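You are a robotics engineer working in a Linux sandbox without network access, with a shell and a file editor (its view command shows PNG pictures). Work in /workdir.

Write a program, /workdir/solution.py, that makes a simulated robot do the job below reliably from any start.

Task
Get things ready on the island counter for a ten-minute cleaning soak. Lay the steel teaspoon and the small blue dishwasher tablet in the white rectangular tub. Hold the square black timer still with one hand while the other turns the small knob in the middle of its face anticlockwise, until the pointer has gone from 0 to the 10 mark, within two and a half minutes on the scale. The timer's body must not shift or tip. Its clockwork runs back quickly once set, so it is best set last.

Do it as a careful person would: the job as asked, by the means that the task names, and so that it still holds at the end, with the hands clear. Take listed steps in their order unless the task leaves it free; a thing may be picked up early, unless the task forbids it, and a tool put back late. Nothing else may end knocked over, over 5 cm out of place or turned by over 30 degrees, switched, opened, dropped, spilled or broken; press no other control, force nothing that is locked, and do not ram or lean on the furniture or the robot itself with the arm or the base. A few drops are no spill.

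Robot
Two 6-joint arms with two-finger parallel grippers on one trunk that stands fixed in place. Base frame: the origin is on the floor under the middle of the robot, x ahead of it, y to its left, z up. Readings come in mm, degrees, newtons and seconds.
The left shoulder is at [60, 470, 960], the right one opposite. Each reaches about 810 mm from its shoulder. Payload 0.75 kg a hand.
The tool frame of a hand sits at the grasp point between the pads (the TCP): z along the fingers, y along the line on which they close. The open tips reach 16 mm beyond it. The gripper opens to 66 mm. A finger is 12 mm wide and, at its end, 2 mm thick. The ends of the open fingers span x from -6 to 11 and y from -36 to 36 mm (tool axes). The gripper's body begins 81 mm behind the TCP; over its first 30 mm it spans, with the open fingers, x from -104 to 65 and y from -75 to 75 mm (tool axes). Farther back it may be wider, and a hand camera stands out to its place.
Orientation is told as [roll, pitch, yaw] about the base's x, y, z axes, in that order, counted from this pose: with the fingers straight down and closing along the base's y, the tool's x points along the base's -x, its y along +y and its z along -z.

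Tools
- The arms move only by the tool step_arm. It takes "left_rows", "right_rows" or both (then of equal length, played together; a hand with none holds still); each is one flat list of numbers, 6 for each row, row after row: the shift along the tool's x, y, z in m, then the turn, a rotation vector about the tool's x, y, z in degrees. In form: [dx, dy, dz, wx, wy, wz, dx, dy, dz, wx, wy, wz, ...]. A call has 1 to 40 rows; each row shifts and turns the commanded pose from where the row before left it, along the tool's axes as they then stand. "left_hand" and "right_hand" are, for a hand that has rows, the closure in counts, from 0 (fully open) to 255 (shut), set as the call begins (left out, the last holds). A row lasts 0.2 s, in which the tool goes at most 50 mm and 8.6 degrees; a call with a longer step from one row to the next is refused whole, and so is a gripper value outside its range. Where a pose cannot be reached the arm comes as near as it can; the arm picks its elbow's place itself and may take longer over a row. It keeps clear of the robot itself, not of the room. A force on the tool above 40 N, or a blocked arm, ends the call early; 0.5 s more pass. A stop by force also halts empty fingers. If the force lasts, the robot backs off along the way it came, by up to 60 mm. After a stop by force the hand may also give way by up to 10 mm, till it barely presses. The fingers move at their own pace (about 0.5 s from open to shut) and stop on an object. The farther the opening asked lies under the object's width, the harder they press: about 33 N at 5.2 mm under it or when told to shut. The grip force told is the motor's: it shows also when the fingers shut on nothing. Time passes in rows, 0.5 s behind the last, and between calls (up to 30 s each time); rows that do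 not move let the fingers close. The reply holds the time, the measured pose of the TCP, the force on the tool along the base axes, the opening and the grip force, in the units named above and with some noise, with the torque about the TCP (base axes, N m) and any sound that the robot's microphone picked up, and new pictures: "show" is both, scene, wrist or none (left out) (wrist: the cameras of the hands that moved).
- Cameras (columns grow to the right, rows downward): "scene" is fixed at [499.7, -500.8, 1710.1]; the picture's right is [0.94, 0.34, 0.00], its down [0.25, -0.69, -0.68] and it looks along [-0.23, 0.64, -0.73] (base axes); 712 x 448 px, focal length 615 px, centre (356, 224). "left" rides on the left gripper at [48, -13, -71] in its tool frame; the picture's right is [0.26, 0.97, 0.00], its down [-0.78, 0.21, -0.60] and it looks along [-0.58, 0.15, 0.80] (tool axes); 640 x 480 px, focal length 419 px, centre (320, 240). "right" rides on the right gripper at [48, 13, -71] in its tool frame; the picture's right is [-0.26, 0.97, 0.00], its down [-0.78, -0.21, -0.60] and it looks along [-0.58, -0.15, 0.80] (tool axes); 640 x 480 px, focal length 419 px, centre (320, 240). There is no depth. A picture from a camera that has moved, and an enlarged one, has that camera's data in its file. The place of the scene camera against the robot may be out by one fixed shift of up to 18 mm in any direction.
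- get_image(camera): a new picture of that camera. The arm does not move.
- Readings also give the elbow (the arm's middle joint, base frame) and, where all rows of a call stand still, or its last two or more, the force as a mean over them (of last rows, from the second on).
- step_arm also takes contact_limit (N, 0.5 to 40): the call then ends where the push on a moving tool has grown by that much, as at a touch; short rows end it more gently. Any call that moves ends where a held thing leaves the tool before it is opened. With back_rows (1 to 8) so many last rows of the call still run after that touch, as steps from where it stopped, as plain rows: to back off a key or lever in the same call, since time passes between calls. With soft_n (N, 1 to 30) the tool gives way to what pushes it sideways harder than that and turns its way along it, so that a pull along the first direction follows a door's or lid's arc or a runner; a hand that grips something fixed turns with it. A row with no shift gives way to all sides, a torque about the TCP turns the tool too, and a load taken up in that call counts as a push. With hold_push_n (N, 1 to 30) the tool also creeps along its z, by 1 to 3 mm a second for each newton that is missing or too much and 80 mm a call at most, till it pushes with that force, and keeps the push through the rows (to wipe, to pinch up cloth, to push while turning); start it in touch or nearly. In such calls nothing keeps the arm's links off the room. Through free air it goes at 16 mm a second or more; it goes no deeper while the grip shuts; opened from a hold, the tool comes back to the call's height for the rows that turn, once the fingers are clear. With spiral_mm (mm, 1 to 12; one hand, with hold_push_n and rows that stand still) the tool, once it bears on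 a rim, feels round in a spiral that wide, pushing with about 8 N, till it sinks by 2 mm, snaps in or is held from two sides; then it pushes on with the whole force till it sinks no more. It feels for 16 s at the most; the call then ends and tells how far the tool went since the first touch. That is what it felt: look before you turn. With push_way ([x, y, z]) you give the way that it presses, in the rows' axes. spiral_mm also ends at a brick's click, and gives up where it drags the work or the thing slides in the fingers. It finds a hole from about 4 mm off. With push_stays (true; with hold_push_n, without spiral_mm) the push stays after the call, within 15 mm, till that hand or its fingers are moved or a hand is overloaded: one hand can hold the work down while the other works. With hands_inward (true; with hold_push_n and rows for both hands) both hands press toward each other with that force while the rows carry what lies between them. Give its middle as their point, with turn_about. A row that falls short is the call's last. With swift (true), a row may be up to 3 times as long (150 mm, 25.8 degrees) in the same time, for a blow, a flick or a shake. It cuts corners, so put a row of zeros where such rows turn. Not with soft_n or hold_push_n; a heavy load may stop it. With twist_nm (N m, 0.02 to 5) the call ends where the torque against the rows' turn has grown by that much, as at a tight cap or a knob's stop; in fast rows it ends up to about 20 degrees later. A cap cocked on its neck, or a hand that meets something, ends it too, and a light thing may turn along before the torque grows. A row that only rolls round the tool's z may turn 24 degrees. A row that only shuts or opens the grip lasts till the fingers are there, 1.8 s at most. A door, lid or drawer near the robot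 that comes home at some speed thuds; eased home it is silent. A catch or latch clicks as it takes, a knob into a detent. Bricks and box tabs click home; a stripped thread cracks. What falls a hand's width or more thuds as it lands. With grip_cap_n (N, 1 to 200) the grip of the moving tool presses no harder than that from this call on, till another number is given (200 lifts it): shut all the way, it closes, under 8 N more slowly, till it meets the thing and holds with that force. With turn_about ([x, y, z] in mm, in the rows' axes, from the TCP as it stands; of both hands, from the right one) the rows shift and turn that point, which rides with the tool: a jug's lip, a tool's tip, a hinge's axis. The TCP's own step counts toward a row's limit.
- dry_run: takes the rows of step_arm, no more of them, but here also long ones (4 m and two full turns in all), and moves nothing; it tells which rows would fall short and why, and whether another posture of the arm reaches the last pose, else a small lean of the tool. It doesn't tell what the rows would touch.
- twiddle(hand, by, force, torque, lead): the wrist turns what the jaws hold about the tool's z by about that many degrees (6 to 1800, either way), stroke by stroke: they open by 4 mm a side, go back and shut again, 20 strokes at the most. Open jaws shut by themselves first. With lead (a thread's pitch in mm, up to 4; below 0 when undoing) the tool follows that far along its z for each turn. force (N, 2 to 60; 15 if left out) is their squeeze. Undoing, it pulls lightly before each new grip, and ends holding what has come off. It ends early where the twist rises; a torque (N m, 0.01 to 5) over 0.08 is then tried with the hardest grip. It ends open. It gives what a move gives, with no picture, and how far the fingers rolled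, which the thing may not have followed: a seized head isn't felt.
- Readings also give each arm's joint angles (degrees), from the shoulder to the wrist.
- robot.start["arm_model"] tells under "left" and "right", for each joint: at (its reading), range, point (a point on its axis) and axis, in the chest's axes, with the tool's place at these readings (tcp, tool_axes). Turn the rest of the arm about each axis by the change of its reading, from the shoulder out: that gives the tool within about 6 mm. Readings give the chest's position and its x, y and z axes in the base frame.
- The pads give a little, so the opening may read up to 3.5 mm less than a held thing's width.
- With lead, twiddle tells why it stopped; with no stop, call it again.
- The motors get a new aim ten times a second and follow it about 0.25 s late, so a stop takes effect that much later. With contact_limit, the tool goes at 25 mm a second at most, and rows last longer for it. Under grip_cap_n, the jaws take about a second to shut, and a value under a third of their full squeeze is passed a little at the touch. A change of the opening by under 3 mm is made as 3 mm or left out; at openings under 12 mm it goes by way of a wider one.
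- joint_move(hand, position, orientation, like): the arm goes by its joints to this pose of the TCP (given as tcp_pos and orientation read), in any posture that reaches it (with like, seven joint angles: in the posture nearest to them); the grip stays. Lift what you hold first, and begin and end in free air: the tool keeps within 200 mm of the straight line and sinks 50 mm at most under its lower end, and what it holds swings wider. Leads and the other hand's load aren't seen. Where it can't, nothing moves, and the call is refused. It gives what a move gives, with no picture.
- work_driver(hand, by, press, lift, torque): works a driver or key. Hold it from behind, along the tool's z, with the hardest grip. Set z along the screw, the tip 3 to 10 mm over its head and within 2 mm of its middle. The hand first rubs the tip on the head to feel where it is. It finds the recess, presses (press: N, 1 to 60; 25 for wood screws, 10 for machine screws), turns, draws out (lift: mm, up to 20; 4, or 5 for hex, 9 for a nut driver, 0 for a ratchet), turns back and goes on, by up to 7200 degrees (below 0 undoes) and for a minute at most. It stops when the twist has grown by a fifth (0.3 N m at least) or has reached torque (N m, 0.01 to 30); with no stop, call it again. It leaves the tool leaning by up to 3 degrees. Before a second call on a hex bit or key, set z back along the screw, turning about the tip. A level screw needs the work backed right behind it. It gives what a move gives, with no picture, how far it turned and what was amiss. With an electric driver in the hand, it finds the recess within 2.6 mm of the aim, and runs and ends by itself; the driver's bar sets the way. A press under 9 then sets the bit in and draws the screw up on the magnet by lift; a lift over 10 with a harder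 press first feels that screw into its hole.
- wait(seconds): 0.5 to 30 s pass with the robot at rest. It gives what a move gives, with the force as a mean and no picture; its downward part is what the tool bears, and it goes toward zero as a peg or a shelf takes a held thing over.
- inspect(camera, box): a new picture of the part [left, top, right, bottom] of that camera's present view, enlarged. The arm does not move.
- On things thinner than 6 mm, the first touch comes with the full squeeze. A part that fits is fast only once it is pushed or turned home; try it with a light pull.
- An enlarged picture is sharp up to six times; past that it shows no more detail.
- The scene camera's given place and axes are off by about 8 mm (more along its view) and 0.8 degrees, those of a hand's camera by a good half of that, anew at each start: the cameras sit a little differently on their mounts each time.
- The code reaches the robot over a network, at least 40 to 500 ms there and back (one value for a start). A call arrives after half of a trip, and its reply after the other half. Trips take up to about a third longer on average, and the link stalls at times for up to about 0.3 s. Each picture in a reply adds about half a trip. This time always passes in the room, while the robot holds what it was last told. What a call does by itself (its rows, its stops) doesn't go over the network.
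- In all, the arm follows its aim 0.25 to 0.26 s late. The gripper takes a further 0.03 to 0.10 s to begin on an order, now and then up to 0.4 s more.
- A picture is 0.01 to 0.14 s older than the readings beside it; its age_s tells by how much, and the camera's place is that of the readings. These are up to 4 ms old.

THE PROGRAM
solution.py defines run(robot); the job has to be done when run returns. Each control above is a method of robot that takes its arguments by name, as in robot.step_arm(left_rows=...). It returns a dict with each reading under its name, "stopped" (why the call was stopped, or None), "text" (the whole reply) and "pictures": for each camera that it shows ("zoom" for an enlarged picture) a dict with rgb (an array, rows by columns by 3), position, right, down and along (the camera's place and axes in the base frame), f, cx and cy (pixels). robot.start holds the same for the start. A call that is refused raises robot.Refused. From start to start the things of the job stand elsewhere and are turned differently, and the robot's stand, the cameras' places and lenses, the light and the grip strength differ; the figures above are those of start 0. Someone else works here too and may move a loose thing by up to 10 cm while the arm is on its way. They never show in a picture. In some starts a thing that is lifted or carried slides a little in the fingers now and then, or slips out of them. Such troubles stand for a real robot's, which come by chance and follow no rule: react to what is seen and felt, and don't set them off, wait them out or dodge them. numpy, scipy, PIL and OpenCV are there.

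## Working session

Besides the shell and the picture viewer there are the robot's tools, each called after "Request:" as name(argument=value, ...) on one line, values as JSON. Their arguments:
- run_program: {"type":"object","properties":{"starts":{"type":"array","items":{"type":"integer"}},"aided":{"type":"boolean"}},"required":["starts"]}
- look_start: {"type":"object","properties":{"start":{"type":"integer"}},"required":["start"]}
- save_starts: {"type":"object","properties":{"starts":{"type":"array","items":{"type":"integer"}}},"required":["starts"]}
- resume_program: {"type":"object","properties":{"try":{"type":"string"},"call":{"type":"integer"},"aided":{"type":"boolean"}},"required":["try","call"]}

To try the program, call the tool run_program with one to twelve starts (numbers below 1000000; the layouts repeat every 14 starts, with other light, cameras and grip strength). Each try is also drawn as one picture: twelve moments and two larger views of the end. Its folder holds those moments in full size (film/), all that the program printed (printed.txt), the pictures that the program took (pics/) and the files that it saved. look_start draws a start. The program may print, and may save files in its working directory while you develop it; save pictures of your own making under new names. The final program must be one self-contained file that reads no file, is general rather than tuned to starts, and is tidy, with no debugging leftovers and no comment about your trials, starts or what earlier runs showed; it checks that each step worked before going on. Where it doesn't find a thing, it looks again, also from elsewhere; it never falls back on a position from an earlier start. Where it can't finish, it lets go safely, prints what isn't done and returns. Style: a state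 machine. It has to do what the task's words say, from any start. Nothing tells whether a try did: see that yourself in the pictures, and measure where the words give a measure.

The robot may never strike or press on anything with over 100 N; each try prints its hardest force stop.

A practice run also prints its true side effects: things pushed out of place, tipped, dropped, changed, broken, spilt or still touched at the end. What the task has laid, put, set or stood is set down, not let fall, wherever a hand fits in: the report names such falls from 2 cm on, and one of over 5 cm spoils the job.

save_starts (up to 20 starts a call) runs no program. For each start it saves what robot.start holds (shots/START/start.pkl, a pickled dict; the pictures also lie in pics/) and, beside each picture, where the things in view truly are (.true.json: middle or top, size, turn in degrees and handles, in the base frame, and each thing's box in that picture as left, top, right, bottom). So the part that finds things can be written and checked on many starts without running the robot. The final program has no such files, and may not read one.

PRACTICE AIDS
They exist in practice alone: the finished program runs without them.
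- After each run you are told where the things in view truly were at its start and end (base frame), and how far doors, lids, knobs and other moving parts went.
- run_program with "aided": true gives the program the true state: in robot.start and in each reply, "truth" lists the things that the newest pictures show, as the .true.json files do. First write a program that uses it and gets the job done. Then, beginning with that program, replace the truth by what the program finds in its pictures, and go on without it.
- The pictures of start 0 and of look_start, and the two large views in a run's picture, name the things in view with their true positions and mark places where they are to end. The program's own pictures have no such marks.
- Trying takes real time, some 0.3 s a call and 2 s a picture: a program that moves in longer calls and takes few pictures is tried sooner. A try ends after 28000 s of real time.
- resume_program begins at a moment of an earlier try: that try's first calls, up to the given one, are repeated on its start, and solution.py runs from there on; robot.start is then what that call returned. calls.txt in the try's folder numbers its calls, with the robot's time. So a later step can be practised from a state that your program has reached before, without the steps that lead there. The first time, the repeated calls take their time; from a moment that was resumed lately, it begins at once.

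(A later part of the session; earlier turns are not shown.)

```bash
cd /workdir && cat src/p8_job.py
```

```text
# ----------------------------------------------------------------------------------------- job

STEPS = {"stock": "finding the things", "spoon": "laying the teaspoon in the tub", "tablet": "laying the tablet in the tub",
         "tub": "sliding the tub back to its place", "timer": "setting the timer to ten minutes"}
MOST_TRIES, MOST_HALTS, MOST_STATES = 9, 12, 250
GRIPS = {"spoon": (22, 1.5, 13), "tablet": (14, 11, 39), "tub": (20, 0.5, 9),  # force, least and greatest width
         "timer": (12, 39, 54), "knob": (26, 18, 28)}
EASY_REACH = 635.0  # the tub is easy to fill when its middle is this near a shoulder
LEEWAY, TWIST = 45.0, 25.0  # the tub may be left this far from where it stood, and turned so much
MARK, TOLERANCE = 60.0, 15.0  # the pointer's angle at ten minutes, and two and a half minutes
WOUND, RUN_BACK = 69.0, 1.05  # it is wound to this angle, as it runs back so far a second while the hands withdraw
STROKES = (72, 42, 32, 24)  # how far the hand swings for each grip on the knob, by the room that it has

TimerPlan = namedtuple("TimerPlan", "cost turn hold stroke")


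class Job(Worker):
    """The state machine: each state is a method that does one step, checks it, and returns the next state."""

    def __init__(self, robot):
        super().__init__(robot)
        self.tries = dict.fromkeys(STEPS, 0)
        self.doubted = {}  # things that have to be looked for, and about where
        self.unmoved = set()  # things that a second look has found in their place
        self.home = None  # where the tub belongs
        self.slid = self.drawn = self.relayed = self.timer_set = False
        self.target = self.lie = self.site = self.plan = self.hold = self.stroke = None
        self.setting = 0.0, 0.0  # the pointer's angle, and when it stood there

    def run(self):
        state, halts = self.unfold, 0
        for _ in range(MOST_STATES):
            try:
                state = state()
            except Halted as reason:
                print(f"Halted: {reason}")
                halts += 1
                state = self.recover if halts < MOST_HALTS else self.finish
            if state is None:
                return
        self.finish()

    # ---- choosing, recovering and ending

    def pending(self):
        if self.home is None:
            return ["stock", "spoon", "tablet", "timer"]
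        off = self.belief.place("tub") - self.home
        return ([name for name in ("spoon", "tablet") if name not in self.belief.contents()]
                + ["tub"] * bool(length(off[:2]) > LEEWAY or abs(wrap(off[2], 180)) > TWIST) + ["timer"] * (not self.timer_set))

    def choose(self):
        if self.doubted:
            return self.seek
        if self.load:
            return self.carry_over
        step = next((step for step in self.pending() if self.tries[step] < MOST_TRIES), None)
        if step is None or (self.home is None and step != "stock"):
            return self.finish
        self.target = step
        self.tries[step] += 1
        if step in SHAPES and step not in self.belief.shape:
            self.doubt(step)
            return self.search
        return {"stock": self.take_stock, "tub": self.plan_return, "timer": self.plan_timer}.get(step, self.plan_transfer)

    def recover(self):
        """Get the hands back into free air, and have another look at whatever they may have disturbed."""
        slipped = [hand for hand in self.load if not self.holds(hand)]
        for hand in slipped:
            self.unload(hand)
        for hand in list(self.way_in)[::-1]:
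            self.withdraw(hand)
        self.unmoved.clear()
        if not slipped:
            for name in {*HULLS, self.target} & set(self.belief.shape):
                self.doubt(name)
        return self.choose

    def finish(self):
        """Leave nothing in the hands, and tell what is not done."""
        for hand in [*self.load, *list(self.way_in)[::-1]]:
            with contextlib.suppress(Halted):
                if hand in self.load:
                    tool = self.tool(hand)
                    self.glide(hand, [shift(z=COUNTER + 10 - tool[2, 3]) @ tool], 5, free=False, resumes=0, contact_limit=15)
            with contextlib.suppress(Halted):
                if self.load.pop(hand, None) is not None:
                    self.way_in[hand] = Leg(shift(z=[70, 0]) @ self.tool(hand), self.arms.opening(hand) + 12)
                self.withdraw(hand)
        undone = [STEPS[step] for step in self.pending()]
        print("Not done: " + "; ".join(undone) if undone else "The spoon and the tablet are in the tub, and the timer is set.")

    # ---- finding the things

    def unfold(self):
        ways = {hand: np.array([self.arms.joints(hand) + [0, -12, 0, 0, -8, 0], PARK]) for hand in SIDE}
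        self.arms.follow(ways, free=False)
        for hand in SIDE:
            self.arms.anchor(hand)
        return self.choose

    def take_stock(self):
        self.eyes = Eyes()
        views = self.survey(0 if self.tries["stock"] == 1 else 5)
        for hand in SIDE:
            self.eyes.calibrate_mount([view for view in views if view.hand == hand])
        if not self.eyes.calibrate_arms(views):
            self.tries["stock"] += 1
            return self.choose
        for name in ("tablet", "spoon"):
            self.eyes.locate(views, name, *WORK_AREA)
        self.belief.counter, self.home = self.eyes.counter_edges(views), self.belief.place("tub")
        return self.choose

    def doubt(self, name, clue=None):
        self.doubted[name] = self.belief.place(name)[:2] if clue is None else clue[:2]

    def next_doubt(self):
        return min(self.doubted, key=list(SHAPES).index)

    def confirms(self, hand, name):
        """Look from where the hand is; tells whether this thing is in its place and no large one is plainly gone."""
        for other, fit in self.eyes.review(self.view(hand), name).items():
            seen = fit.good or (other in HULLS and fit.hits >= max(15, 0.7 * fit.probes))
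            gone = other in HULLS and fit.probes >= 50 and fit.hits < 0.35 * fit.probes
            if other not in self.unmoved and (gone or (other == name and not seen)):
                self.doubt(other)
        return not self.doubted

    def seek(self):
        """Look for a doubted thing about its last place, from up to three sides."""
        name = self.next_doubt()
        clue, before = self.doubted[name], self.belief.place(name)
        corners = np.array([[x, y, 0] for x in (-1, 1) for y in (-1, 1)])
        if name == "tub" or (name != "timer" and self.belief.within_tub(clue)):
            points = carry(self.belief.pose("tub"), corners * [50, 25, 0] + TUB_WALL * Z)
        else:
            points = corners * 45 + [*clue, COUNTER + (TIMER_SIDE + 20 if name == "timer" else 10)]
        hands = list(self.load) or sorted(SIDE, key=lambda hand: length(self.tool(hand)[:3, 3] - points.mean(0)))
        views = []
        for distance in (320, 350, 350) if name in HULLS else (230, 280, 320):
            tried = [self.belief.camera(view)[:3, 3] for view in views]
            view = self.peer(viewing(points, distance, 240 if name == "timer" else 110, tried), hands)
            if view:
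                views.append(view)
                fit = self.eyes.review(view, name).get(name)
                if (fit and fit.good and fit.hits > 40) or self.eyes.find(views, name, clue - 130, clue + 130):
                    return self.found(name, before)
        return self.search

    def search(self):
        """Look for a doubted thing all over the counter."""
        name = self.next_doubt()
        before, views = self.belief.place(name), self.survey(5)
        for view in views:
            self.eyes.review(view)
        if self.eyes.find(views, name, *WORK_AREA):
            return self.found(name, before)
        if name in HULLS:
            return self.finish
        del self.doubted[name]
        self.belief.forget(name)
        self.tries[name] += 4
        return self.choose

    def found(self, name, before):
        del self.doubted[name]
        moved = self.belief.place(name) - before
        if length(moved[:2]) < 8:
            self.unmoved.add(name)
        elif name == "tub":
            for thing in self.belief.contents():
                self.belief.forget(thing)
                self.doubt(thing, self.belief.place("tub"))
            if not self.slid:  # someone else has given it a new place
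                self.home, self.drawn = self.home + moved, False
        self.slid &= name != "tub"
        return self.choose

    # ---- the spoon and the tablet

    def transfer_plan(self, site, hands, belief=None):
        return self.best_plan(transferring(self.target, self.lie, site), hands, EASY, 1 if belief else 3, belief)

    def plan_transfer(self):
        """Go straight into the tub if that is easy; else draw the tub nearer, or move the thing to a better place."""
        tub, self.lie, self.site = self.belief.place("tub"), self.belief.shape[self.target], in_tub
        reaches = {hand: length(SHOULDER[hand][:2] - tub[:2]) for hand in SIDE}
        placer = min(reaches, key=reaches.get)
        hands = [placer] + [OTHER[placer]] * bool(reaches[OTHER[placer]] < EASY_REACH + 60)
        too_far = reaches[placer] - EASY_REACH
        self.plan = self.transfer_plan(in_tub, hands) if too_far < 70 or self.drawn else None
        if too_far > 15 and not self.drawn and (self.plan is None or self.plan.cost > 25):
            self.drawn, way = True, unit(SHOULDER[placer][:2] - tub[:2])
            return self.start_slide(self.slide_plan(tub + np.r_[too_far * way, 0]))
        if self.plan.cost > 25 and not self.relayed:
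            relay = self.transfer_plan(on_counter(placer), [OTHER[placer], placer])
            if relay.cost + 25 < self.plan.cost:
                self.plan, self.site = relay, on_counter(placer)
        if self.plan.cost < INFEASIBLE:
            return self.approach
        self.tries[self.target] += 2
        return self.make_room(tub, 60, lambda belief: self.transfer_plan(in_tub, hands, belief).cost, INFEASIBLE)

    def approach(self):
        """Bring the hand before the thing, and make sure that the thing is where the plan has it."""
        hand = self.plan.hand
        self.park(OTHER[hand])
        self.reach(hand, self.plan.legs[0])
        self.belief.loosen(self.target, 2)
        if not self.confirms(hand, self.target):
            return self.choose
        return self.proceed(self.slide_tub if self.target == "tub" else self.pick, self.approach)

    def proceed(self, onwards, again):
        """Fit the plan to the latest look: go on if it still starts about where the hand is, else come anew."""
        hand = self.plan.hand
        self.plan = self.planner(hand).revised(self.plan)
        if self.plan.cost >= INFEASIBLE:
            return self.choose
        return onwards if stride(np.array([self.tool(hand), self.plan.legs[0].poses[0]]))[0] < 20 else again

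    def holds(self, hand):
        return self.arms.opening(hand) >= GRIPS[self.target][1]

    def unload(self, hand):
        del self.load[hand]
        self.doubt(self.target, self.tool(hand)[:3, 3])

    def pick(self):
        name, hand, leg = self.target, self.plan.hand, self.plan.legs[0]
        self.enter(hand, leg, [3, 2.5, 3])
        self.pinch(hand, *GRIPS[name])
        self.load[hand] = moved_balls(undo(self.tool(hand)) @ self.belief.pose(name), self.lie.balls)
        self.belief.forget(name)
        self.unmoved.discard(name)
        self.plan = self.plan._replace(family=transferring(name, self.lie, self.site, False, self.plan.choice[:4]))
        self.withdraw(hand)
        return self.carry_over

    def carry_over(self):
        """Take the thing to its site; if the tub is now out of this grasp's reach, to the counter instead."""
        hand = self.plan.hand
        self.plan = self.planner(hand).revised(self.plan)
        if self.plan.cost >= INFEASIBLE:
            self.site = on_counter(hand)
            self.plan = self.planner(hand).best(transferring(self.target, self.lie, self.site, False, self.plan.choice[:4]))
        if self.plan.cost >= INFEASIBLE:
            return self.finish
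        if self.holds(hand):
            self.reach(hand, self.plan.legs[0])
        if not self.holds(hand):
            raise Halted(f"the {self.target} has slipped out")
        if not self.confirms(hand, "tub" if self.site is in_tub else None):
            return self.choose
        return self.proceed(self.lay, self.carry_over)

    def lay(self):
        hand = self.plan.hand
        self.enter(hand, self.plan.legs[0], [4, 4, 4])
        self.unload(hand)
        self.withdraw(hand)
        self.relayed = self.site is not in_tub
        self.unmoved.clear()
        return self.choose

    # ---- the tub

    def slide_plan(self, goal, slack=45.0):
        family, ends = sliding(goal, slack), np.array([goal, self.belief.place("tub")])[:, :2]
        hands = sorted(SIDE, key=lambda hand: length(ends - SHOULDER[hand][:2]).max())
        return self.best_plan(family, hands, 3 * EASY)

    def make_room(self, centre, radius, cost_of, to_beat):
        """Slide the tub to that place about a centre at which the next step costs least, if that helps."""
        best = to_beat - EASY, None
        for angle, twist in itertools.product(range(0, 360, 45), (0, 5 - TWIST, TWIST - 5)):
            trial = self.belief.copy()
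            trial.state[SLOTS["tub"]] = goal = centre + radius * spin("z", angle)[:3, 0] + twist * Z
            cost = cost_of(trial) + abs(twist) / 10 if self.belief.inside_counter(goal) > 55 else np.inf
            if cost < best[0]:
                slide = self.slide_plan(goal, 0.5)
                best = min(best, (cost + slide.cost, slide), key=lambda entry: entry[0])
        return self.start_slide(best[1]) if best[1] else self.choose

    def start_slide(self, plan):
        self.target, self.plan = "tub", plan
        return self.approach if plan.cost < INFEASIBLE else self.choose

    def plan_return(self):
        return self.start_slide(self.slide_plan(self.home, 28))

    def slide_tub(self):
        hand, (down, along, up) = self.plan.hand, self.plan.legs
        self.enter(hand, down, [3, 2, 3])
        self.pinch(hand, *GRIPS["tub"])
        start, self.slid, self.way_in[hand] = self.tool(hand), True, up
        self.glide(hand, shift(z=1) @ along.poses, 12, free=False)
        for name in ["tub", *self.belief.contents()]:
            self.belief.displace(name, self.tool(hand) @ undo(start), 5)
        self.doubt("tub")
        self.withdraw(hand)
        return self.choose

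    # ---- the timer

    def timer_plan(self, belief):
        plans = []
        for extra, stroke in enumerate(STROKES):
            for hand in SIDE:
                planner = self.planner(hand, belief=belief)
                turn = planner.best(turning(stroke), searches=1)
                if turn.cost < INFEASIBLE:
                    hold = self.planner(OTHER[hand], planner.swept(turn), belief).best(holding())
                    plans.append(TimerPlan(turn.cost + hold.cost + 10 * extra, turn, hold, stroke))
            if any(plan.cost < EASY + 10 * extra for plan in plans):
                break
        return min(plans, key=lambda plan: plan.cost, default=TimerPlan(np.inf, None, None, None))

    def plan_timer(self):
        if "timer" not in self.unmoved:
            self.doubt("timer")
            return self.choose
        cost, self.plan, self.hold, self.stroke = self.timer_plan(self.belief)
        if cost < INFEASIBLE:
            return self.hold_timer
        self.tries["timer"] += 1
        return self.make_room(self.home, LEEWAY - 6, lambda belief: self.timer_plan(belief).cost, INFEASIBLE + EASY)

    def hold_timer(self):
        holder, turner = self.hold.hand, self.plan.hand
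        self.park(turner)
        for plan in (self.hold, self.plan):
            self.reach(plan.hand, plan.legs[0])
        if self.tries["timer"] < MOST_TRIES - 3:
            self.unmoved.discard("timer")
        if not (self.confirms(turner, "timer") and self.confirms(holder, None)):
            return self.choose
        self.hold = self.planner(holder, self.planner(turner).swept(self.plan)).revised(self.hold)
        if self.hold.cost >= INFEASIBLE:
            return self.choose
        self.enter(holder, self.hold.legs[0], [3, 0.8, 3])
        self.pinch(holder, *GRIPS["timer"])
        return self.turn_knob

    def pointer(self):
        angle, then = self.setting
        return max(0.0, angle - RUN_BACK * (self.arms.time() - then))

    def read_pointer(self, view):
        self.eyes.review(view)
        angle = self.eyes.pointer(view)
        if angle is not None:
            self.setting = angle, self.arms.time()
        return angle is not None

    def turn_knob(self):
        """One stroke: pinch the knob, swing it on as far as is wanted or possible, and let it go."""
        hand = self.plan.hand
        self.read_pointer(self.view(hand))
        self.plan = self.planner(hand).revised(self.plan)
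        if self.plan.cost >= INFEASIBLE:
            raise Halted("the knob is out of reach")
        leg, dial = self.plan.legs[0], self.belief.pose("timer") @ DIAL
        self.enter(hand, leg._replace(poses=leg.poses[:3]), [1.5, 1, 1.5])
        self.pinch(hand, *GRIPS["knob"])
        angle = self.pointer()
        swing = float(np.clip(WOUND - angle, 0, self.stroke))
        turns = dial @ spin("z", np.linspace(0, swing, 7)) @ undo(dial)
        self.glide(hand, turns[1:] @ leg.poses[2], 22, free=False)
        self.arms.grip(hand, leg.opening)
        self.setting = angle + swing, self.arms.time() - 0.7
        if angle + swing > WOUND - 5:
            self.withdraw(hand, 20)
            return self.check_pointer
        self.glide(hand, turns[::-2] @ leg.poses[1], 32)
        return self.turn_knob

    def check_pointer(self):
        hand = self.plan.hand
        if not self.read_pointer(self.view(hand)):
            dial = self.belief.pose("timer") @ DIAL
            sight = viewing(carry(dial, scale_points([MARK - 30, MARK + 10])), 170, 60, facing=dial[:3, :3])
            self.read_pointer(self.peer(sight, [hand]) or self.view(hand))
        if self.pointer() > MARK - 6:
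            return self.let_go
        self.tries["timer"] += 1
        if self.tries["timer"] > MOST_TRIES:
            return self.let_go
        self.reach(hand, self.plan.legs[0])
        return self.turn_knob

    def let_go(self):
        self.withdraw(self.hold.hand, 20)
        self.read_pointer(self.view(self.plan.hand))
        if self.pointer() > MARK + 8:
            self.arms.wait((self.pointer() - MARK - 4) / RUN_BACK)
        self.timer_set = abs(self.pointer() - MARK) < TOLERANCE - 3
        return self.finish if self.timer_set else self.choose


def run(robot):
    Job(robot).run()
```

```bash
cd /workdir && cat src/p1_geometry.py src/p2_shapes.py
```

```text
"""Lay the teaspoon and the dishwasher tablet in the tub, then set the timer to ten minutes.

Lengths are in mm and angles in degrees; poses are 4 x 4 matrices. The hand cameras find the
things by their edges, and the same edges calibrate the arms. The job itself is the state machine
`Job` at the end of the file.
"""
import contextlib
import copy
import functools
import itertools
from collections import namedtuple

import cv2
import numpy as np
from scipy.spatial import cKDTree
from scipy.spatial.transform import Rotation

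# ------------------------------------------------------------------------------------ geometry

X, Y, Z = np.eye(3)


def frame(rotation=np.eye(3), origin=(0, 0, 0)):
    rotation, origin = np.asarray(rotation, float), np.asarray(origin, float)
    pose = np.zeros(np.broadcast_shapes(rotation.shape[:-2], origin.shape[:-1]) + (4, 4))
    pose[..., :3, :3], pose[..., :3, 3], pose[..., 3, 3] = rotation, origin, 1
    return pose


def shift(x=0, y=0, z=0):
    return frame(origin=np.stack(np.broadcast_arrays(x, y, z), -1))


def spin(axis, degrees):
    """The pose that turns about a coordinate axis, given as 'x', 'y' or 'z'."""
    angle = np.radians(degrees)
    i, j = {"x": (1, 2), "y": (2, 0), "z": (0, 1)}[axis]
    pose = np.tile(np.eye(4), np.shape(angle) + (1, 1))
    pose[..., i, i] = pose[..., j, j] = np.cos(angle)
    pose[..., j, i], pose[..., i, j] = np.sin(angle), -np.sin(angle)
    return pose


def undo(pose):
    back = np.swapaxes(pose[..., :3, :3], -1, -2)
    return frame(back, -(back @ pose[..., :3, 3:])[..., 0])


def carry(pose, points):
    """Points (..., n, 3) of a pose's own frame, told in the outer frame."""
    return points @ np.swapaxes(pose[..., :3, :3], -1, -2) + pose[..., None, :3, 3]


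def length(vectors):
    return np.linalg.norm(vectors, axis=-1)


def unit(vectors):
    return vectors / (length(vectors)[..., None] + 1e-12)


def wrap(angle, period=360):
    return (angle + period / 2) % period - period / 2


def turn_vector(pose):
    return Rotation.from_matrix(pose[..., :3, :3]).as_rotvec(degrees=True)


def turn_matrix(vector):
    return Rotation.from_rotvec(vector, degrees=True).as_matrix()


def blend(start, end, fractions):
    """Poses on the straight way from one pose to another."""
    step, part = undo(start) @ end, np.asarray(fractions, float)[:, None]
    return start @ frame(turn_matrix(part * turn_vector(step)), part * step[:3, 3])


# ---------------------------------------------------------------------------------- kinematics

SIDE = {"left": 1, "right": -1}
OTHER = {"left": "right", "right": "left"}
SHOULDER = {hand: np.array([60.0, 470.0 * side, 960.0]) for hand, side in SIDE.items()}
UPPER_ARM, FOREARM, HAND, BEND = 305.85, 300.0, 199.8, 11.227
POINTING_DOWN = spin("y", 180)
FULL_OPENING = 66.0


def forward(hand, joints):
    """The tool's pose for joints (waist, shoulder, elbow, forearm roll, wrist pitch, wrist roll)."""
    q, side = np.moveaxis(np.asarray(joints, float), -1, 0), SIDE[hand]
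    return (frame(origin=SHOULDER[hand]) @ spin("z", -side * q[0]) @ spin("y", q[1] + BEND)
            @ shift(z=UPPER_ARM) @ spin("y", q[2] - BEND) @ shift(z=FOREARM)
            @ spin("z", -side * q[3]) @ spin("y", q[4]) @ spin("z", -side * q[5]) @ shift(z=HAND))


def inverse(hand, pose):
    """Joints for a pose; out of reach, the elbow's angle goes on falling below a straight arm's."""
    side = SIDE[hand]
    wrist = pose[..., :3, 3] - HAND * pose[..., :3, 2] - SHOULDER[hand]
    cosine = (length(wrist) ** 2 - UPPER_ARM ** 2 - FOREARM ** 2) / (2 * UPPER_ARM * FOREARM)
    fold = np.arccos(np.clip(cosine, -1, 1))
    lean = (np.arctan2(length(wrist[..., :2]), wrist[..., 2])
            - np.arctan2(FOREARM * np.sin(fold), UPPER_ARM + FOREARM * np.cos(fold)))
    waist = np.arctan2(wrist[..., 1], wrist[..., 0])
    m = spin("y", -np.degrees(lean + fold)) @ spin("z", -np.degrees(waist)) @ pose
    joints = np.degrees(np.stack([
        -side * waist, lean, fold - np.maximum(cosine - 1, 0),
        -side * np.arctan2(m[..., 1, 2], m[..., 0, 2]), np.arccos(np.clip(m[..., 2, 2], -1, 1)),
        -side * np.arctan2(m[..., 2, 1], -m[..., 2, 0])], -1))
    return joints + [0, -BEND, BEND, 0, 0, 0]


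def elbow_place(hand, joints):
    q = np.moveaxis(np.asarray(joints, float), -1, 0)
    return SHOULDER[hand] + UPPER_ARM * (spin("z", -SIDE[hand] * q[0]) @ spin("y", q[1] + BEND))[..., :3, 2]


def camera_mount(hand):
    """The hand camera's nominal pose in the tool's frame; its axes are right, down and along."""
    side = SIDE[hand]
    right, along = unit(np.array([[0.2614 * side, 0.9652, 0], [-0.5755, 0.1559 * side, 0.8028]]))
    return frame(np.column_stack([right, np.cross(along, right), along]), [48.3, -13 * side, -71])


# -------------------------------------------------------------------------------------- shapes
# Each thing's own frame lies under its middle, on the counter. The timer faces along its x, and
# the spoon's bowl points along its x.

COUNTER = 950.0
TUB = np.array([190.0, 130.0, 67.4])
TUB_WALL, TUB_CORNER = 4.0, 8.0
TABLET = np.array([36.0, 26.0, 16.0])
TIMER_SIDE, TIMER_DEPTH, TIMER_CORNER, TIMER_BEVEL = 195.2, 44.2, 24.9, 3.9
KNOB_RADIUS, KNOB_FRONT, POINTER_HEIGHT = 12.0, 19.0, 2.4
DIAL = frame(np.column_stack([Y, Z, X]), [22.85, 0, 98])  # the middle of the timer's face, z outwards
SPOON = np.array([  # along the spoon: x, half width, height
    [-69, 0, 0.5], [-66.5, 4.9, 0.5], [-61, 6.4, 0.6], [-40, 5.8, 3.9], [-15, 3.7, 8], [5, 2.6, 10.5],
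    [14, 2.8, 10.3], [21, 3.1, 7.5], [26, 6, 6.8], [34, 11.8, 6.1], [45, 14.3, 6.5], [56, 12.7, 7.8],
    [64, 6.5, 10.7], [68.6, 0, 11]])
FINGER_TIP = 17.5

# An edge is a row: point, tangent, the normals of the two faces that meet there (the second is zero
# for a painted edge), the radius of its rounding, and its look.
POINT, TANGENT, FACE_A, FACE_B, RADIUS, LOOK = slice(0, 3), slice(3, 6), slice(6, 9), slice(9, 12), 12, 13
DARKER, EITHER, BRIGHTER, LINE = range(4)


def edge(start, end, face_a, face_b=None, radius=0.0, look=EITHER, pitch=6.0):
    """Probes along a straight edge; seen from `face_a`, a painted one has its inside on its left."""
    start, end = np.asarray(start, float), np.asarray(end, float)
    count = max(1, round(length(end - start) / pitch))
    if face_b is None:
        face_b, tangent = np.zeros(3), unit(end - start)
    else:
        tangent = np.cross(face_a, face_b)
    return np.array([np.r_[start + (end - start) * (k + 0.5) / count, tangent, face_a, face_b, radius, look]
                     for k in range(count)])


def ring(width, depth, corner, z):
    """A closed rounded rectangle, anticlockwise."""
    points = []
    for k, (sx, sy) in enumerate([(1, 1), (-1, 1), (-1, -1), (1, -1)]):
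        for angle in np.radians(90 * k + np.linspace(0, 90, 2 + int(corner // 5))):
            points.append([sx * (width / 2 - corner) + corner * np.cos(angle),
                           sy * (depth / 2 - corner) + corner * np.sin(angle), z])
    return np.array(points + points[:1])


def rim(points, cap, outwards, radius, look, pitch):
    """The edge between a flat cap and the walls that stand along an anticlockwise ring."""
    return np.vstack([edge(a, b, cap, outwards * unit(np.cross(b - a, Z)), radius, look, pitch)
                      for a, b in zip(points, points[1:]) if length(b - a) > 0.1])


def box_edges(width, depth, low, high, corner, bevel, look, pitch):
    inner = width - 2 * bevel, depth - 2 * bevel, corner - bevel
    edges = [rim(ring(*inner, high - bevel), Z, 1, bevel, look, pitch),
             rim(ring(*inner, low + bevel), -Z, 1, bevel, look, pitch)]
    for sx in (-1, 1):
        for sy in (-1, 1):
            x, y = sx * (width / 2 - corner), sy * (depth / 2 - corner)
            edges.append(edge([x, y, low + bevel], [x, y, high - bevel], sx * X, sy * Y, corner, look, pitch))
    return np.vstack(edges)


def painted(points, look, pitch):
    """The outline of a patch that faces up, given anticlockwise."""
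    return np.vstack([edge(a, b, Z, None, 0, look, pitch) for a, b in zip(points, points[1:])])


def placed(pose, edges):
    edges = edges.copy()
    edges[:, POINT] = carry(pose, edges[:, POINT])
    for part in (TANGENT, FACE_A, FACE_B):
        edges[:, part] = edges[:, part] @ pose[:3, :3].T
    return edges


def timer_edges():
    angles = np.radians(np.arange(17) * 22.5)
    circle = np.column_stack([np.cos(angles), np.sin(angles), 0 * angles]).round(9)
    marks = [edge(way * 47.5, way * 55, Z, None, 0, LINE, 4) for way in spin("z", np.arange(1, 12) * 30)[:, :3, 1]]
    body = box_edges(TIMER_SIDE, TIMER_SIDE, -TIMER_DEPTH / 2, TIMER_DEPTH / 2, TIMER_CORNER, TIMER_BEVEL, DARKER, 6)
    face = np.vstack([painted(88.9 * np.sign(circle) * np.abs(circle) ** 0.316, BRIGHTER, 6), *marks])
    edges = np.vstack([placed(shift(-DIAL[0, 3]) @ DIAL, body), placed(DIAL, face)])
    return edges[edges[:, 2] > 7]  # the foot and the shadow hide the lowest edges


def tub_edges():
    half = TUB_WALL / 2
    lip = ring(TUB[0] - TUB_WALL, TUB[1] - TUB_WALL, TUB_CORNER - half, TUB[2] - half)
    return np.vstack([box_edges(*TUB[:2], 1, TUB[2], TUB_CORNER, half, EITHER, 4), rim(lip, Z, -1, half, EITHER, 4)])


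def finger_edges(opening):
    edges = []
    for side in (-1, 1):
        corners = np.array([[14.4, 17.2, -18], [7, 1.7, 18], [7, 0, 18], [-3, 0, 18], [-20, 4.7, -30]])
        corners = (corners + [0, opening / 2, 0]) * [1, side, 1]
        facing = unit(np.array([1, -0.3 * side, -0.5]))
        edges += [edge(*corners[k:k + 2][::side], facing, None, 0, DARKER, pitch)
                  for k, pitch in ((0, 3), (2, 1.5), (3, 3))]
    return np.vstack(edges)


def box_balls(low, high, pitch, radius):
    """The surface of a box as rows (x, y, z, radius)."""
    axes = [np.linspace(a, b, 1 + int(np.ceil((b - a) / pitch))) for a, b in zip(low, high)]
    grid = np.stack(np.meshgrid(*axes), -1).reshape(-1, 3)
    grid = grid[((grid == low) | (grid == high)).any(1)]
    return np.column_stack([grid, np.full(len(grid), radius)])


def box_gap(points, half, corner=0.0):
    """Distance to a box about the origin; below zero inside."""
    beyond = np.abs(points) - half + corner
    return length(np.maximum(beyond, 0)) + np.minimum(beyond.max(-1), 0) - corner


def prism_gap(across, along):
    return np.hypot(np.maximum(across, 0), np.maximum(along, 0)) + np.minimum(np.maximum(across, along), 0)


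def timer_gap(points):
    x, y, z = carry(undo(DIAL), points).T
    body = prism_gap(box_gap(np.column_stack([x, y]), 98, TIMER_CORNER), np.abs(points[:, 0]) - DIAL[0, 3])
    knob = prism_gap(np.hypot(x, y) - KNOB_RADIUS, np.abs(z) - KNOB_FRONT)
    foot = box_gap(points - [-25, 0, 0], [15, 80, 12])
    return np.minimum(np.minimum(body, knob), foot)


def tub_gap(points):
    wall = np.abs(box_gap(points[:, :2], TUB[:2] / 2, TUB_CORNER) + TUB_WALL / 2) - TUB_WALL / 2
    return prism_gap(wall, points[:, 2] - TUB[2])


def spoon_gap(points):
    return np.minimum(box_gap(points, [69, 6, 11]), box_gap(points - [46, 0, 0], [23, 15, 11], 6))


# For the eyes a shape has edges, which show in one of a picture's channels with at least some contrast,
# the turn after which it looks the same, and the steps (x, y, yaw) in which it is sought. For planning it
# has its distance function, balls on its surface, and a line of points (x, height) by which to pinch it.
Shape = namedtuple("Shape", "edges channel contrast symmetry steps gap balls spine", defaults=(None,) * 5)


def spoon_shape(profile, pinched):
    outline = np.vstack([profile * [1, -1, 1], profile[-2::-1]])
    balls = np.vstack([np.column_stack([outline - Z, np.ones(len(outline))]), [45, 0, 1, 1]])
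    along = np.linspace(*pinched, 7)
    return Shape(painted(outline, EITHER, 4), "colour", 0.025, 360, (10, 10, 12), spoon_gap, balls,
                 np.column_stack([along, np.interp(along, profile[:, 0], profile[:, 2]) - 1]))


def tablet_shape(turn=None):
    """The tablet with its blue layer up, or turned over in some way."""
    edges, size = box_edges(35.4, 25.4, 10.2, 15.3, 3, 1.8, BRIGHTER, 2), TABLET
    if turn is not None:
        border = ring(35.4, 25.4, 3, 10.5)
        lines = [edge(a, b, unit(np.cross(b - a, Z)), None, 0, EITHER, 2) for a, b in zip(border, border[1:])]
        size = np.abs(turn[:3, :3]) @ TABLET
        edges = placed(shift(z=size[2] / 2) @ turn @ shift(z=-TABLET[2] / 2),
                       np.vstack([box_edges(35.6, 25.6, 0.2, 15.5, 3, 1.8, EITHER, 2), *lines]))
    half = size * [0.5, 0.5, 1]
    return Shape(edges, "blue" if turn is None else "colour", 0.03, 180 if size[2] < 20 else 360, (9, 9, 30),
                 lambda points: box_gap(points, half), box_balls(half * [-1, -1, 0], half, 18, 0),
                 np.array([[-1, 0.62 * size[2]], [1, 0.62 * size[2]]]))


TIMER_HULL = carry(DIAL, np.vstack([ring(TIMER_SIDE, TIMER_SIDE, TIMER_CORNER, z) for z in (0, -TIMER_DEPTH)]))
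TUB_HULL = np.vstack([ring(*TUB[:2], TUB_CORNER, z) for z in (0, TUB[2])])
TUB_WALLS = [np.array([[*corner * (TUB[:2] / 2 - TUB_WALL), z] for corner in pair for z in (TUB_WALL, TUB[2])])
             for pair in np.array([[(1, 1), (-1, 1)], [(-1, 1), (-1, -1)], [(-1, -1), (1, -1)], [(1, -1), (1, 1)]])]
HULLS = {"timer": TIMER_HULL, "tub": TUB_HULL}
SHAPES = {  # the ways in which each thing can lie, the usual one first
    "timer": [Shape(timer_edges(), "grey", 0.06, 360, (12, 12, 10), timer_gap,
                    np.column_stack([TIMER_HULL, np.ones(len(TIMER_HULL))]))],
    "tub": [Shape(tub_edges(), "colour", 0.015, 180, (12, 12, 10), tub_gap,
                  box_balls([-93, -63, 2], [93, 63, 65], 22, 2))],
    "tablet": [tablet_shape(turn) for turn in (None, spin("x", 180), spin("x", 90), spin("y", 90))],
    "spoon": [spoon_shape(SPOON, (-18, 14)), spoon_shape(SPOON * [1, 1, -1] + [0, 0, 12.5], (-42, -18))]}


def lying(place, rest=0.0):
    """The pose of a thing at place = (x, y, yaw) that rests so high above the counter."""
    place = np.asarray(place, float)
    return shift(place[..., 0], place[..., 1], COUNTER + rest) @ spin("z", place[..., 2])
```

```bash
cd /workdir && cat src/p3_vision.py
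```

```text
# -------------------------------------------------------------------------------------- vision

WAYS = 16  # directions of an edge that are told apart


def sample(image, pixels):
    flat = (pixels - 0.5).astype(np.float32).reshape(len(pixels), -1, 2)
    values = cv2.remap(image, flat[..., 0], flat[..., 1], cv2.INTER_LINEAR, borderMode=cv2.BORDER_REPLICATE)
    return values.reshape(pixels.shape[:-1] + (-1,))


class View:
    """A hand camera's picture with the readings that belong to it."""

    def __init__(self, hand, picture, joints, opening):
        self.hand, self.joints, self.opening = hand, joints, opening
        self.rgb = picture["rgb"].astype(np.float32)
        self.focal, self.centre = float(picture["f"]), np.array([picture["cx"], picture["cy"]], float)
        self.size = np.array(self.rgb.shape[1::-1])
        self.scale = cv2.GaussianBlur(self.rgb.mean(2), (0, 0), 2.5) + 25
        self.blockers = []  # convex parts of the other arm and what the hand holds, in the base frame

    def signal(self, channel):
        if channel == "blue":
            return self.rgb[..., 2:] - self.rgb[..., :1]
        if channel == "colour":
            return self.rgb / np.float32(np.sqrt(3))
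        return self.rgb.mean(2, keepdims=True)

    def pixels(self, points):
        """Where points of the camera's frame show."""
        return self.centre + self.focal * points[..., :2] / np.maximum(points[..., 2:], 5)

    def free_of(self, solids, margin=4):
        """A mask of the picture outside some convex solids, given as points of the camera's frame."""
        mask = np.ones(self.rgb.shape[:2], np.uint8)
        for solid in solids:
            ahead = solid[solid[:, 2] > 10]
            if len(ahead) > 2:
                cv2.fillConvexPoly(mask, cv2.convexHull(self.pixels(ahead).round().astype(np.int32)), 0)
        return cv2.erode(mask, np.ones((2 * margin + 1,) * 2, np.uint8), borderValue=0)

    def shows(self, mask, points):
        """Which points of the camera's frame lie in the mask."""
        column, row = np.moveaxis(np.clip(self.pixels(points), 0, self.size - 1).astype(int), -1, 0)
        return (mask[row, column] > 0) & (points[..., 2] > 10)


class EdgeMatcher:
    """Scores many guesses at once by how well a thing's edges would lie on those of a picture."""

    def __init__(self, view, shape, mask, zoom):
        def resized(image):
            return cv2.resize(image, None, fx=zoom, fy=zoom, interpolation=cv2.INTER_AREA)

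        edges = shape.edges[shape.edges[:, LOOK] != LINE]
        self.edges = edges[np.linspace(0, len(edges) - 1, min(len(edges), 130)).astype(int)].astype(np.float32)
        self.focal, self.centre = view.focal * zoom, view.centre * zoom
        self.mask, scale = resized(mask), resized(view.scale)
        signal = cv2.GaussianBlur(resized(view.signal(shape.channel)), (0, 0), 0.8)
        gx, gy = (np.atleast_3d(cv2.Sobel(signal, -1, *order, scale=0.125)) for order in ((1, 0), (0, 1)))
        xx, xy, yy = (gx * gx).sum(2), (gx * gy).sum(2), (gy * gy).sum(2)
        total = xx + yy + (shape.contrast * scale) ** 2
        self.responses = []
        for angle in np.arange(WAYS) * 2 * np.pi / WAYS:
            c, s = float(np.cos(angle)), float(np.sin(angle))
            response = ((c * c * xx + 2 * c * s * xy + s * s * yy) / total) ** 2 * self.mask
            self.responses.append(response if gx.shape[2] > 1 else response * (c * gx + s * gy > 0)[..., 0])
        self.tables = {}

    def table(self, slack):
        if slack not in self.tables:
            disc = cv2.getStructuringElement(cv2.MORPH_ELLIPSE, (2 * slack + 1,) * 2)
            spread = np.array([cv2.blur(cv2.dilate(r, disc), (slack | 1,) * 2) for r in self.responses])
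            table = (spread - 0.4 * spread.mean(0) - 0.25) * self.mask
            self.tables[slack] = np.pad(table, ((0, 0), (1, 1), (1, 1))).astype(np.float32)
        return self.tables[slack]

    def score(self, poses, slack):
        """`poses` are poses of the thing in the camera's frame; `slack` is in pixels."""
        table, e = self.table(slack), self.edges
        poses, eyes = poses.astype(np.float32), undo(poses)[:, :3, 3].astype(np.float32)
        points = e[:, POINT] + e[:, RADIUS, None] * unit(e[:, FACE_A] + e[:, FACE_B])
        lifted = np.vstack([points.T, np.ones(len(e), np.float32)])
        front_a, front_b = (eyes @ e[:, face].T > (points * e[:, face]).sum(1) for face in (FACE_A, FACE_B))
        gain = np.float32(self.focal) / np.maximum(poses[:, 2] @ lifted, 5)
        column, row = (np.clip(poses[:, k] @ lifted * gain + np.float32(self.centre[k] + 1), 0,
                               table.shape[2 - k] - 1).astype(np.int32) for k in (0, 1))
        lines = np.hstack([np.cross(points, e[:, TANGENT]), e[:, TANGENT]]).T
        nx, ny = (np.hstack([poses[:, k, :3], np.cross(eyes, poses[:, k, :3])]) @ lines for k in (0, 1))
        way = (np.arctan2(ny, nx) * np.float32(WAYS / 2 / np.pi) + np.float32(WAYS + 0.5)).astype(np.int32)
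        way = (way + WAYS // 2 * (front_b != (e[:, LOOK] == BRIGHTER))) % WAYS
        return (table.ravel()[(way * table.shape[1] + row) * table.shape[2] + column] * (front_a != front_b)).sum(1)


def best_guesses(score, low, high, step, rng, count=4):
    """A few well separated peaks of score(guesses, slack), sought from coarse to fine."""
    def scores(guesses, slack):
        return np.concatenate([score(guesses[k:k + 1000], slack) for k in range(0, len(guesses), 1000)])

    low, high, step = (np.asarray(v, float) for v in (low, high, step))
    axes = [np.linspace(a, b, 1 + int(np.ceil((b - a) / d))) for a, b, d in zip(low, high, step)]
    grid = np.stack(np.meshgrid(*axes), -1).reshape(-1, len(step))
    grid = grid[np.argsort(-scores(grid, 7))[:5000]]
    best = grid[np.sort(np.unique(grid // (2.5 * step), axis=0, return_index=True)[1])]  # one for each neighbourhood
    for slack, keep, spread in ((4, 180, 0.6), (4, 90, 0.35), (2, 45, 0.25), (2, 25, 0.12)):
        trials = best[:keep] + spread * step * rng.normal(size=(25,) + best[:keep].shape)
        trials[0] = best[:keep]
        values = scores(trials.reshape(-1, len(step)), slack).reshape(len(trials), -1)
        best = trials[values.argmax(0), np.arange(values.shape[1])][np.argsort(-values.max(0))]
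    peaks = []
    for guess in best:
        if len(peaks) < count and all(np.abs((guess - peak) / step).max() > 1.5 for peak in peaks):
            peaks.append(guess)
    return peaks


def outline(edges, pose):
    """The edge points that show from a camera, their outward normals in its picture, and their looks."""
    rays = edges[:, POINT] - undo(pose)[:3, 3]
    front_a, front_b = ((rays * edges[:, face]).sum(1) < 0 for face in (FACE_A, FACE_B))
    normals = unit(np.cross(rays, edges[:, TANGENT])) * np.where(front_a, 1, -1)[:, None]
    grazing = ~edges[:, FACE_B].any(1) & ((unit(rays) * edges[:, FACE_A]).sum(1) > -0.2)
    shown = (front_a != front_b) & ~grazing
    points = edges[:, POINT] + edges[:, RADIUS, None] * normals
    return points[shown], unit(normals[shown] @ pose[:2, :3].T), edges[shown, LOOK]


def edge_offsets(view, contrast, signal, pixels, normals, looks, reach):
    """How far along its normal each edge lies from where it is expected, and whether it is there."""
    steps = np.arange(-reach - 2.5, reach + 2.6, 0.5)
    across = normals[:, ::-1] * [1, -1]
    profile = sample(signal, pixels[:, None, None] + steps[:, None, None] * normals[:, None, None]
                     + np.array([-1.5, 0, 1.5])[:, None] * across[:, None, None]).mean(2)
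    slope = (profile[:, 6:-2] - profile[:, 2:-6]) / 2
    groove = (profile[:, 8:] + profile[:, :-8])[..., 0] / 2 - profile[:, 4:-4, 0]
    looks = looks[:, None]
    strength = np.select([looks == DARKER, looks == BRIGHTER, looks == LINE],
                         [np.maximum(slope[..., 0], -0.4 * slope[..., 0]), -slope[..., 0], groove], length(slope))
    before, here, after = strength[:, :-2], strength[:, 1:-1], strength[:, 2:]
    steps = steps[5:-5]
    merit = here * (here >= before) * (here >= after) * np.exp(-(steps / reach) ** 2)
    at = np.arange(len(merit)), merit.argmax(1)
    offsets = steps[at[1]] + 0.25 * (before[at] - after[at]) / np.minimum(before[at] - 2 * here[at] + after[at], -1e-6)
    return offsets, (merit[at] > 0) & (here[at] > contrast * sample(view.scale, pixels)[:, 0])


# ---------------------------------------------------------------------------------- estimation

# An arm's errors: joint offsets and the shoulder's shift, the same again for the part that changes
# with the posture, and the camera's shift and turn on its mount.
STEADY, PASSING, MOUNT = slice(0, 9), slice(9, 18), slice(18, 24)
ARM_SPREAD = np.r_[0.6, 0.4, 0.4, 2.3, 2, 2, 7, 6, 4, [0.05] * 3, [0.1] * 3, [0.5] * 3, [4] * 3, [0.25] * 3]
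SLOTS = {"left": np.arange(24), "right": np.arange(24, 48), "fingers": np.arange(0),
         **{name: 48 + 3 * k + np.arange(3) for k, name in enumerate(SHAPES)}}


class Fit(namedtuple("Fit", "belief hits probes surprise")):
    """How a thing's edges matched a picture, and the belief that follows from it."""

    @property
    def merit(self):
        return self.hits - 0.7 * self.probes - 0.5 * self.surprise

    @property
    def good(self):
        return self.hits >= 25 and self.merit > 2 and self.surprise < 25


class Belief:
    """A Kalman filter over the errors of both arms and the places (x, y, yaw) of the things."""

    def __init__(self):
        self.state = np.zeros(48 + 3 * len(SHAPES))
        self.cover = np.diag(np.r_[ARM_SPREAD, ARM_SPREAD, np.ones(3 * len(SHAPES))] ** 2)
        self.shape, self.rest = {}, {}  # of each thing whose place is known: how it lies, and how high
        self.last_joints = {hand: np.zeros(6) for hand in SIDE}
        self.counter = np.zeros((4, 3))  # its edges: outward normal and distance

    def copy(self):
        twin = Belief.__new__(Belief)
        twin.__dict__ = {key: value.copy() for key, value in self.__dict__.items()}
        return twin

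    def place(self, name):
        return self.state[SLOTS[name]].copy()

    def pose(self, name):
        return lying(self.place(name), self.rest[name])

    def inside_counter(self, points):
        return (self.counter[:, 2] - points[..., :2] @ self.counter[:, :2].T).min(-1)

    def within_tub(self, place):
        return box_gap((undo(self.pose("tub")) @ [*place[:2], COUNTER, 1])[:2], TUB[:2] / 2) < -TUB_WALL

    def contents(self):
        return [name for name, rest in self.rest.items() if rest]

    def forget(self, name):
        self.shape.pop(name, None)
        self.rest.pop(name, None)

    def assume(self, name, place, rest=0.0, shape=None, spread=15.0):
        """Forget what is known of a thing, and take it to be about here."""
        slots = SLOTS[name]
        self.state[slots], self.rest[name], self.shape[name] = place, rest, shape or SHAPES[name][0]
        self.cover[slots], self.cover[:, slots] = 0, 0
        self.cover[slots, slots] = spread ** 2

    def displace(self, name, motion, spread):
        pose = motion @ self.pose(name)
        place = [*pose[:2, 3], np.degrees(np.arctan2(pose[1, 0], pose[0, 0]))]
        self.assume(name, place, self.rest[name], self.shape[name], spread)

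    def loosen(self, name, spread):
        self.cover[SLOTS[name], SLOTS[name]] += spread ** 2

    def move_on(self, view):
        """Let the posture's own share of an arm's errors fade with the way that the arm has gone."""
        kept = 0.95 * np.exp(-length(view.joints - self.last_joints[view.hand]) / 60)
        slots = SLOTS[view.hand][PASSING]
        self.state[slots] *= kept
        self.cover[slots] *= kept
        self.cover[:, slots] *= kept
        self.cover[slots, slots] += (1 - kept ** 2) * ARM_SPREAD[PASSING] ** 2
        self.last_joints[view.hand] = view.joints

    def _errors(self, hand, state=None):
        arm = (self.state if state is None else state)[..., SLOTS[hand]]
        both = arm[..., STEADY] + arm[..., PASSING]
        return both[..., :6], both[..., 6:], arm[..., MOUNT]

    def tool(self, hand, joints, state=None):
        """Where the tool truly is at these joint readings."""
        offsets, moved, _ = self._errors(hand, state)
        return frame(origin=moved) @ forward(hand, joints + offsets)

    def joints(self, hand, pose):
        """The joint readings at which the tool truly has this pose."""
        offsets, moved, _ = self._errors(hand)
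        return inverse(hand, frame(origin=-moved) @ pose) - offsets

    def mount(self, hand, state=None):
        error, nominal = self._errors(hand, state)[2], camera_mount(hand)
        return frame(turn_matrix(error[..., 3:]) @ nominal[:3, :3], nominal[:3, 3] + error[..., :3])

    def camera(self, view, state=None):
        return self.tool(view.hand, view.joints, state) @ self.mount(view.hand, state)

    def seen_from(self, view, name, state):
        """The pose of a thing, or of the fingers, in the camera's frame."""
        if name == "fingers":
            return undo(self.mount(view.hand, state))
        return undo(self.camera(view, state)) @ lying(state[..., SLOTS[name]], self.rest[name])

    def fit(self, view, name, mask, guess=None):
        """Pull the estimate onto a thing's edges in a picture. This belief stays as it is."""
        shape = Shape(finger_edges(view.opening), "grey", 0.03) if name == "fingers" else self.shape[name]
        slots, state, signal = np.r_[SLOTS[view.hand], SLOTS[name]], self.state.copy(), view.signal(shape.channel)
        if guess is not None:
            state[SLOTS[name]] = guess
        nudges = np.vstack([np.zeros(len(state)), np.eye(len(state))[slots] * 0.01])
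        prior = self.cover[np.ix_(slots, slots)]
        for reach in (7, 4, 2.5, 2, 2):
            poses = self.seen_from(view, name, state + nudges)
            points, normals, looks = outline(shape.edges, poses[0])
            shown = view.shows(mask, carry(poses[0], points))
            if shown.sum() < 12:
                return Fit(self, 0, int(shown.sum()), 0.0)
            points, normals, looks = carry(poses, points[shown]), normals[shown], looks[shown]
            pixels = view.pixels(points)
            noise = np.hypot(0.7, 0.3 * view.focal / points[0, :, 2])
            reach *= np.median(noise) / 0.7
            offsets, found = edge_offsets(view, shape.contrast, signal, pixels[0], normals, looks, reach)
            slopes = ((pixels[1:] - pixels[0]) * normals).sum(-1).T / 0.01
            wanted, misses = offsets + slopes @ (state - self.state)[slots], offsets
            for _ in range(4):
                weights = found / noise ** 2 / (1 + (3 * misses / reach) ** 2) ** 2
                weights /= max(1.0, found.sum() / 50)  # neighbouring probes share their errors
                information = slopes.T @ (slopes * weights[:, None])
                gain = self.cover[:, slots] @ np.linalg.inv(np.eye(len(slots)) + information @ prior)
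                change = gain @ (slopes.T @ (weights * wanted))
                misses = wanted - slopes @ change[slots]
            state = self.state + change
        result = self.copy()
        result.state, cover = state, self.cover - gain @ information @ self.cover[slots]
        result.cover = (cover + cover.T) / 2
        hits = found & (np.abs(misses) < np.hypot(0.75, 0.6 * view.focal / points[0, :, 2]))
        return Fit(result, int(hits.sum()), len(found), float(change[slots] @ np.linalg.solve(prior, change[slots])))
```

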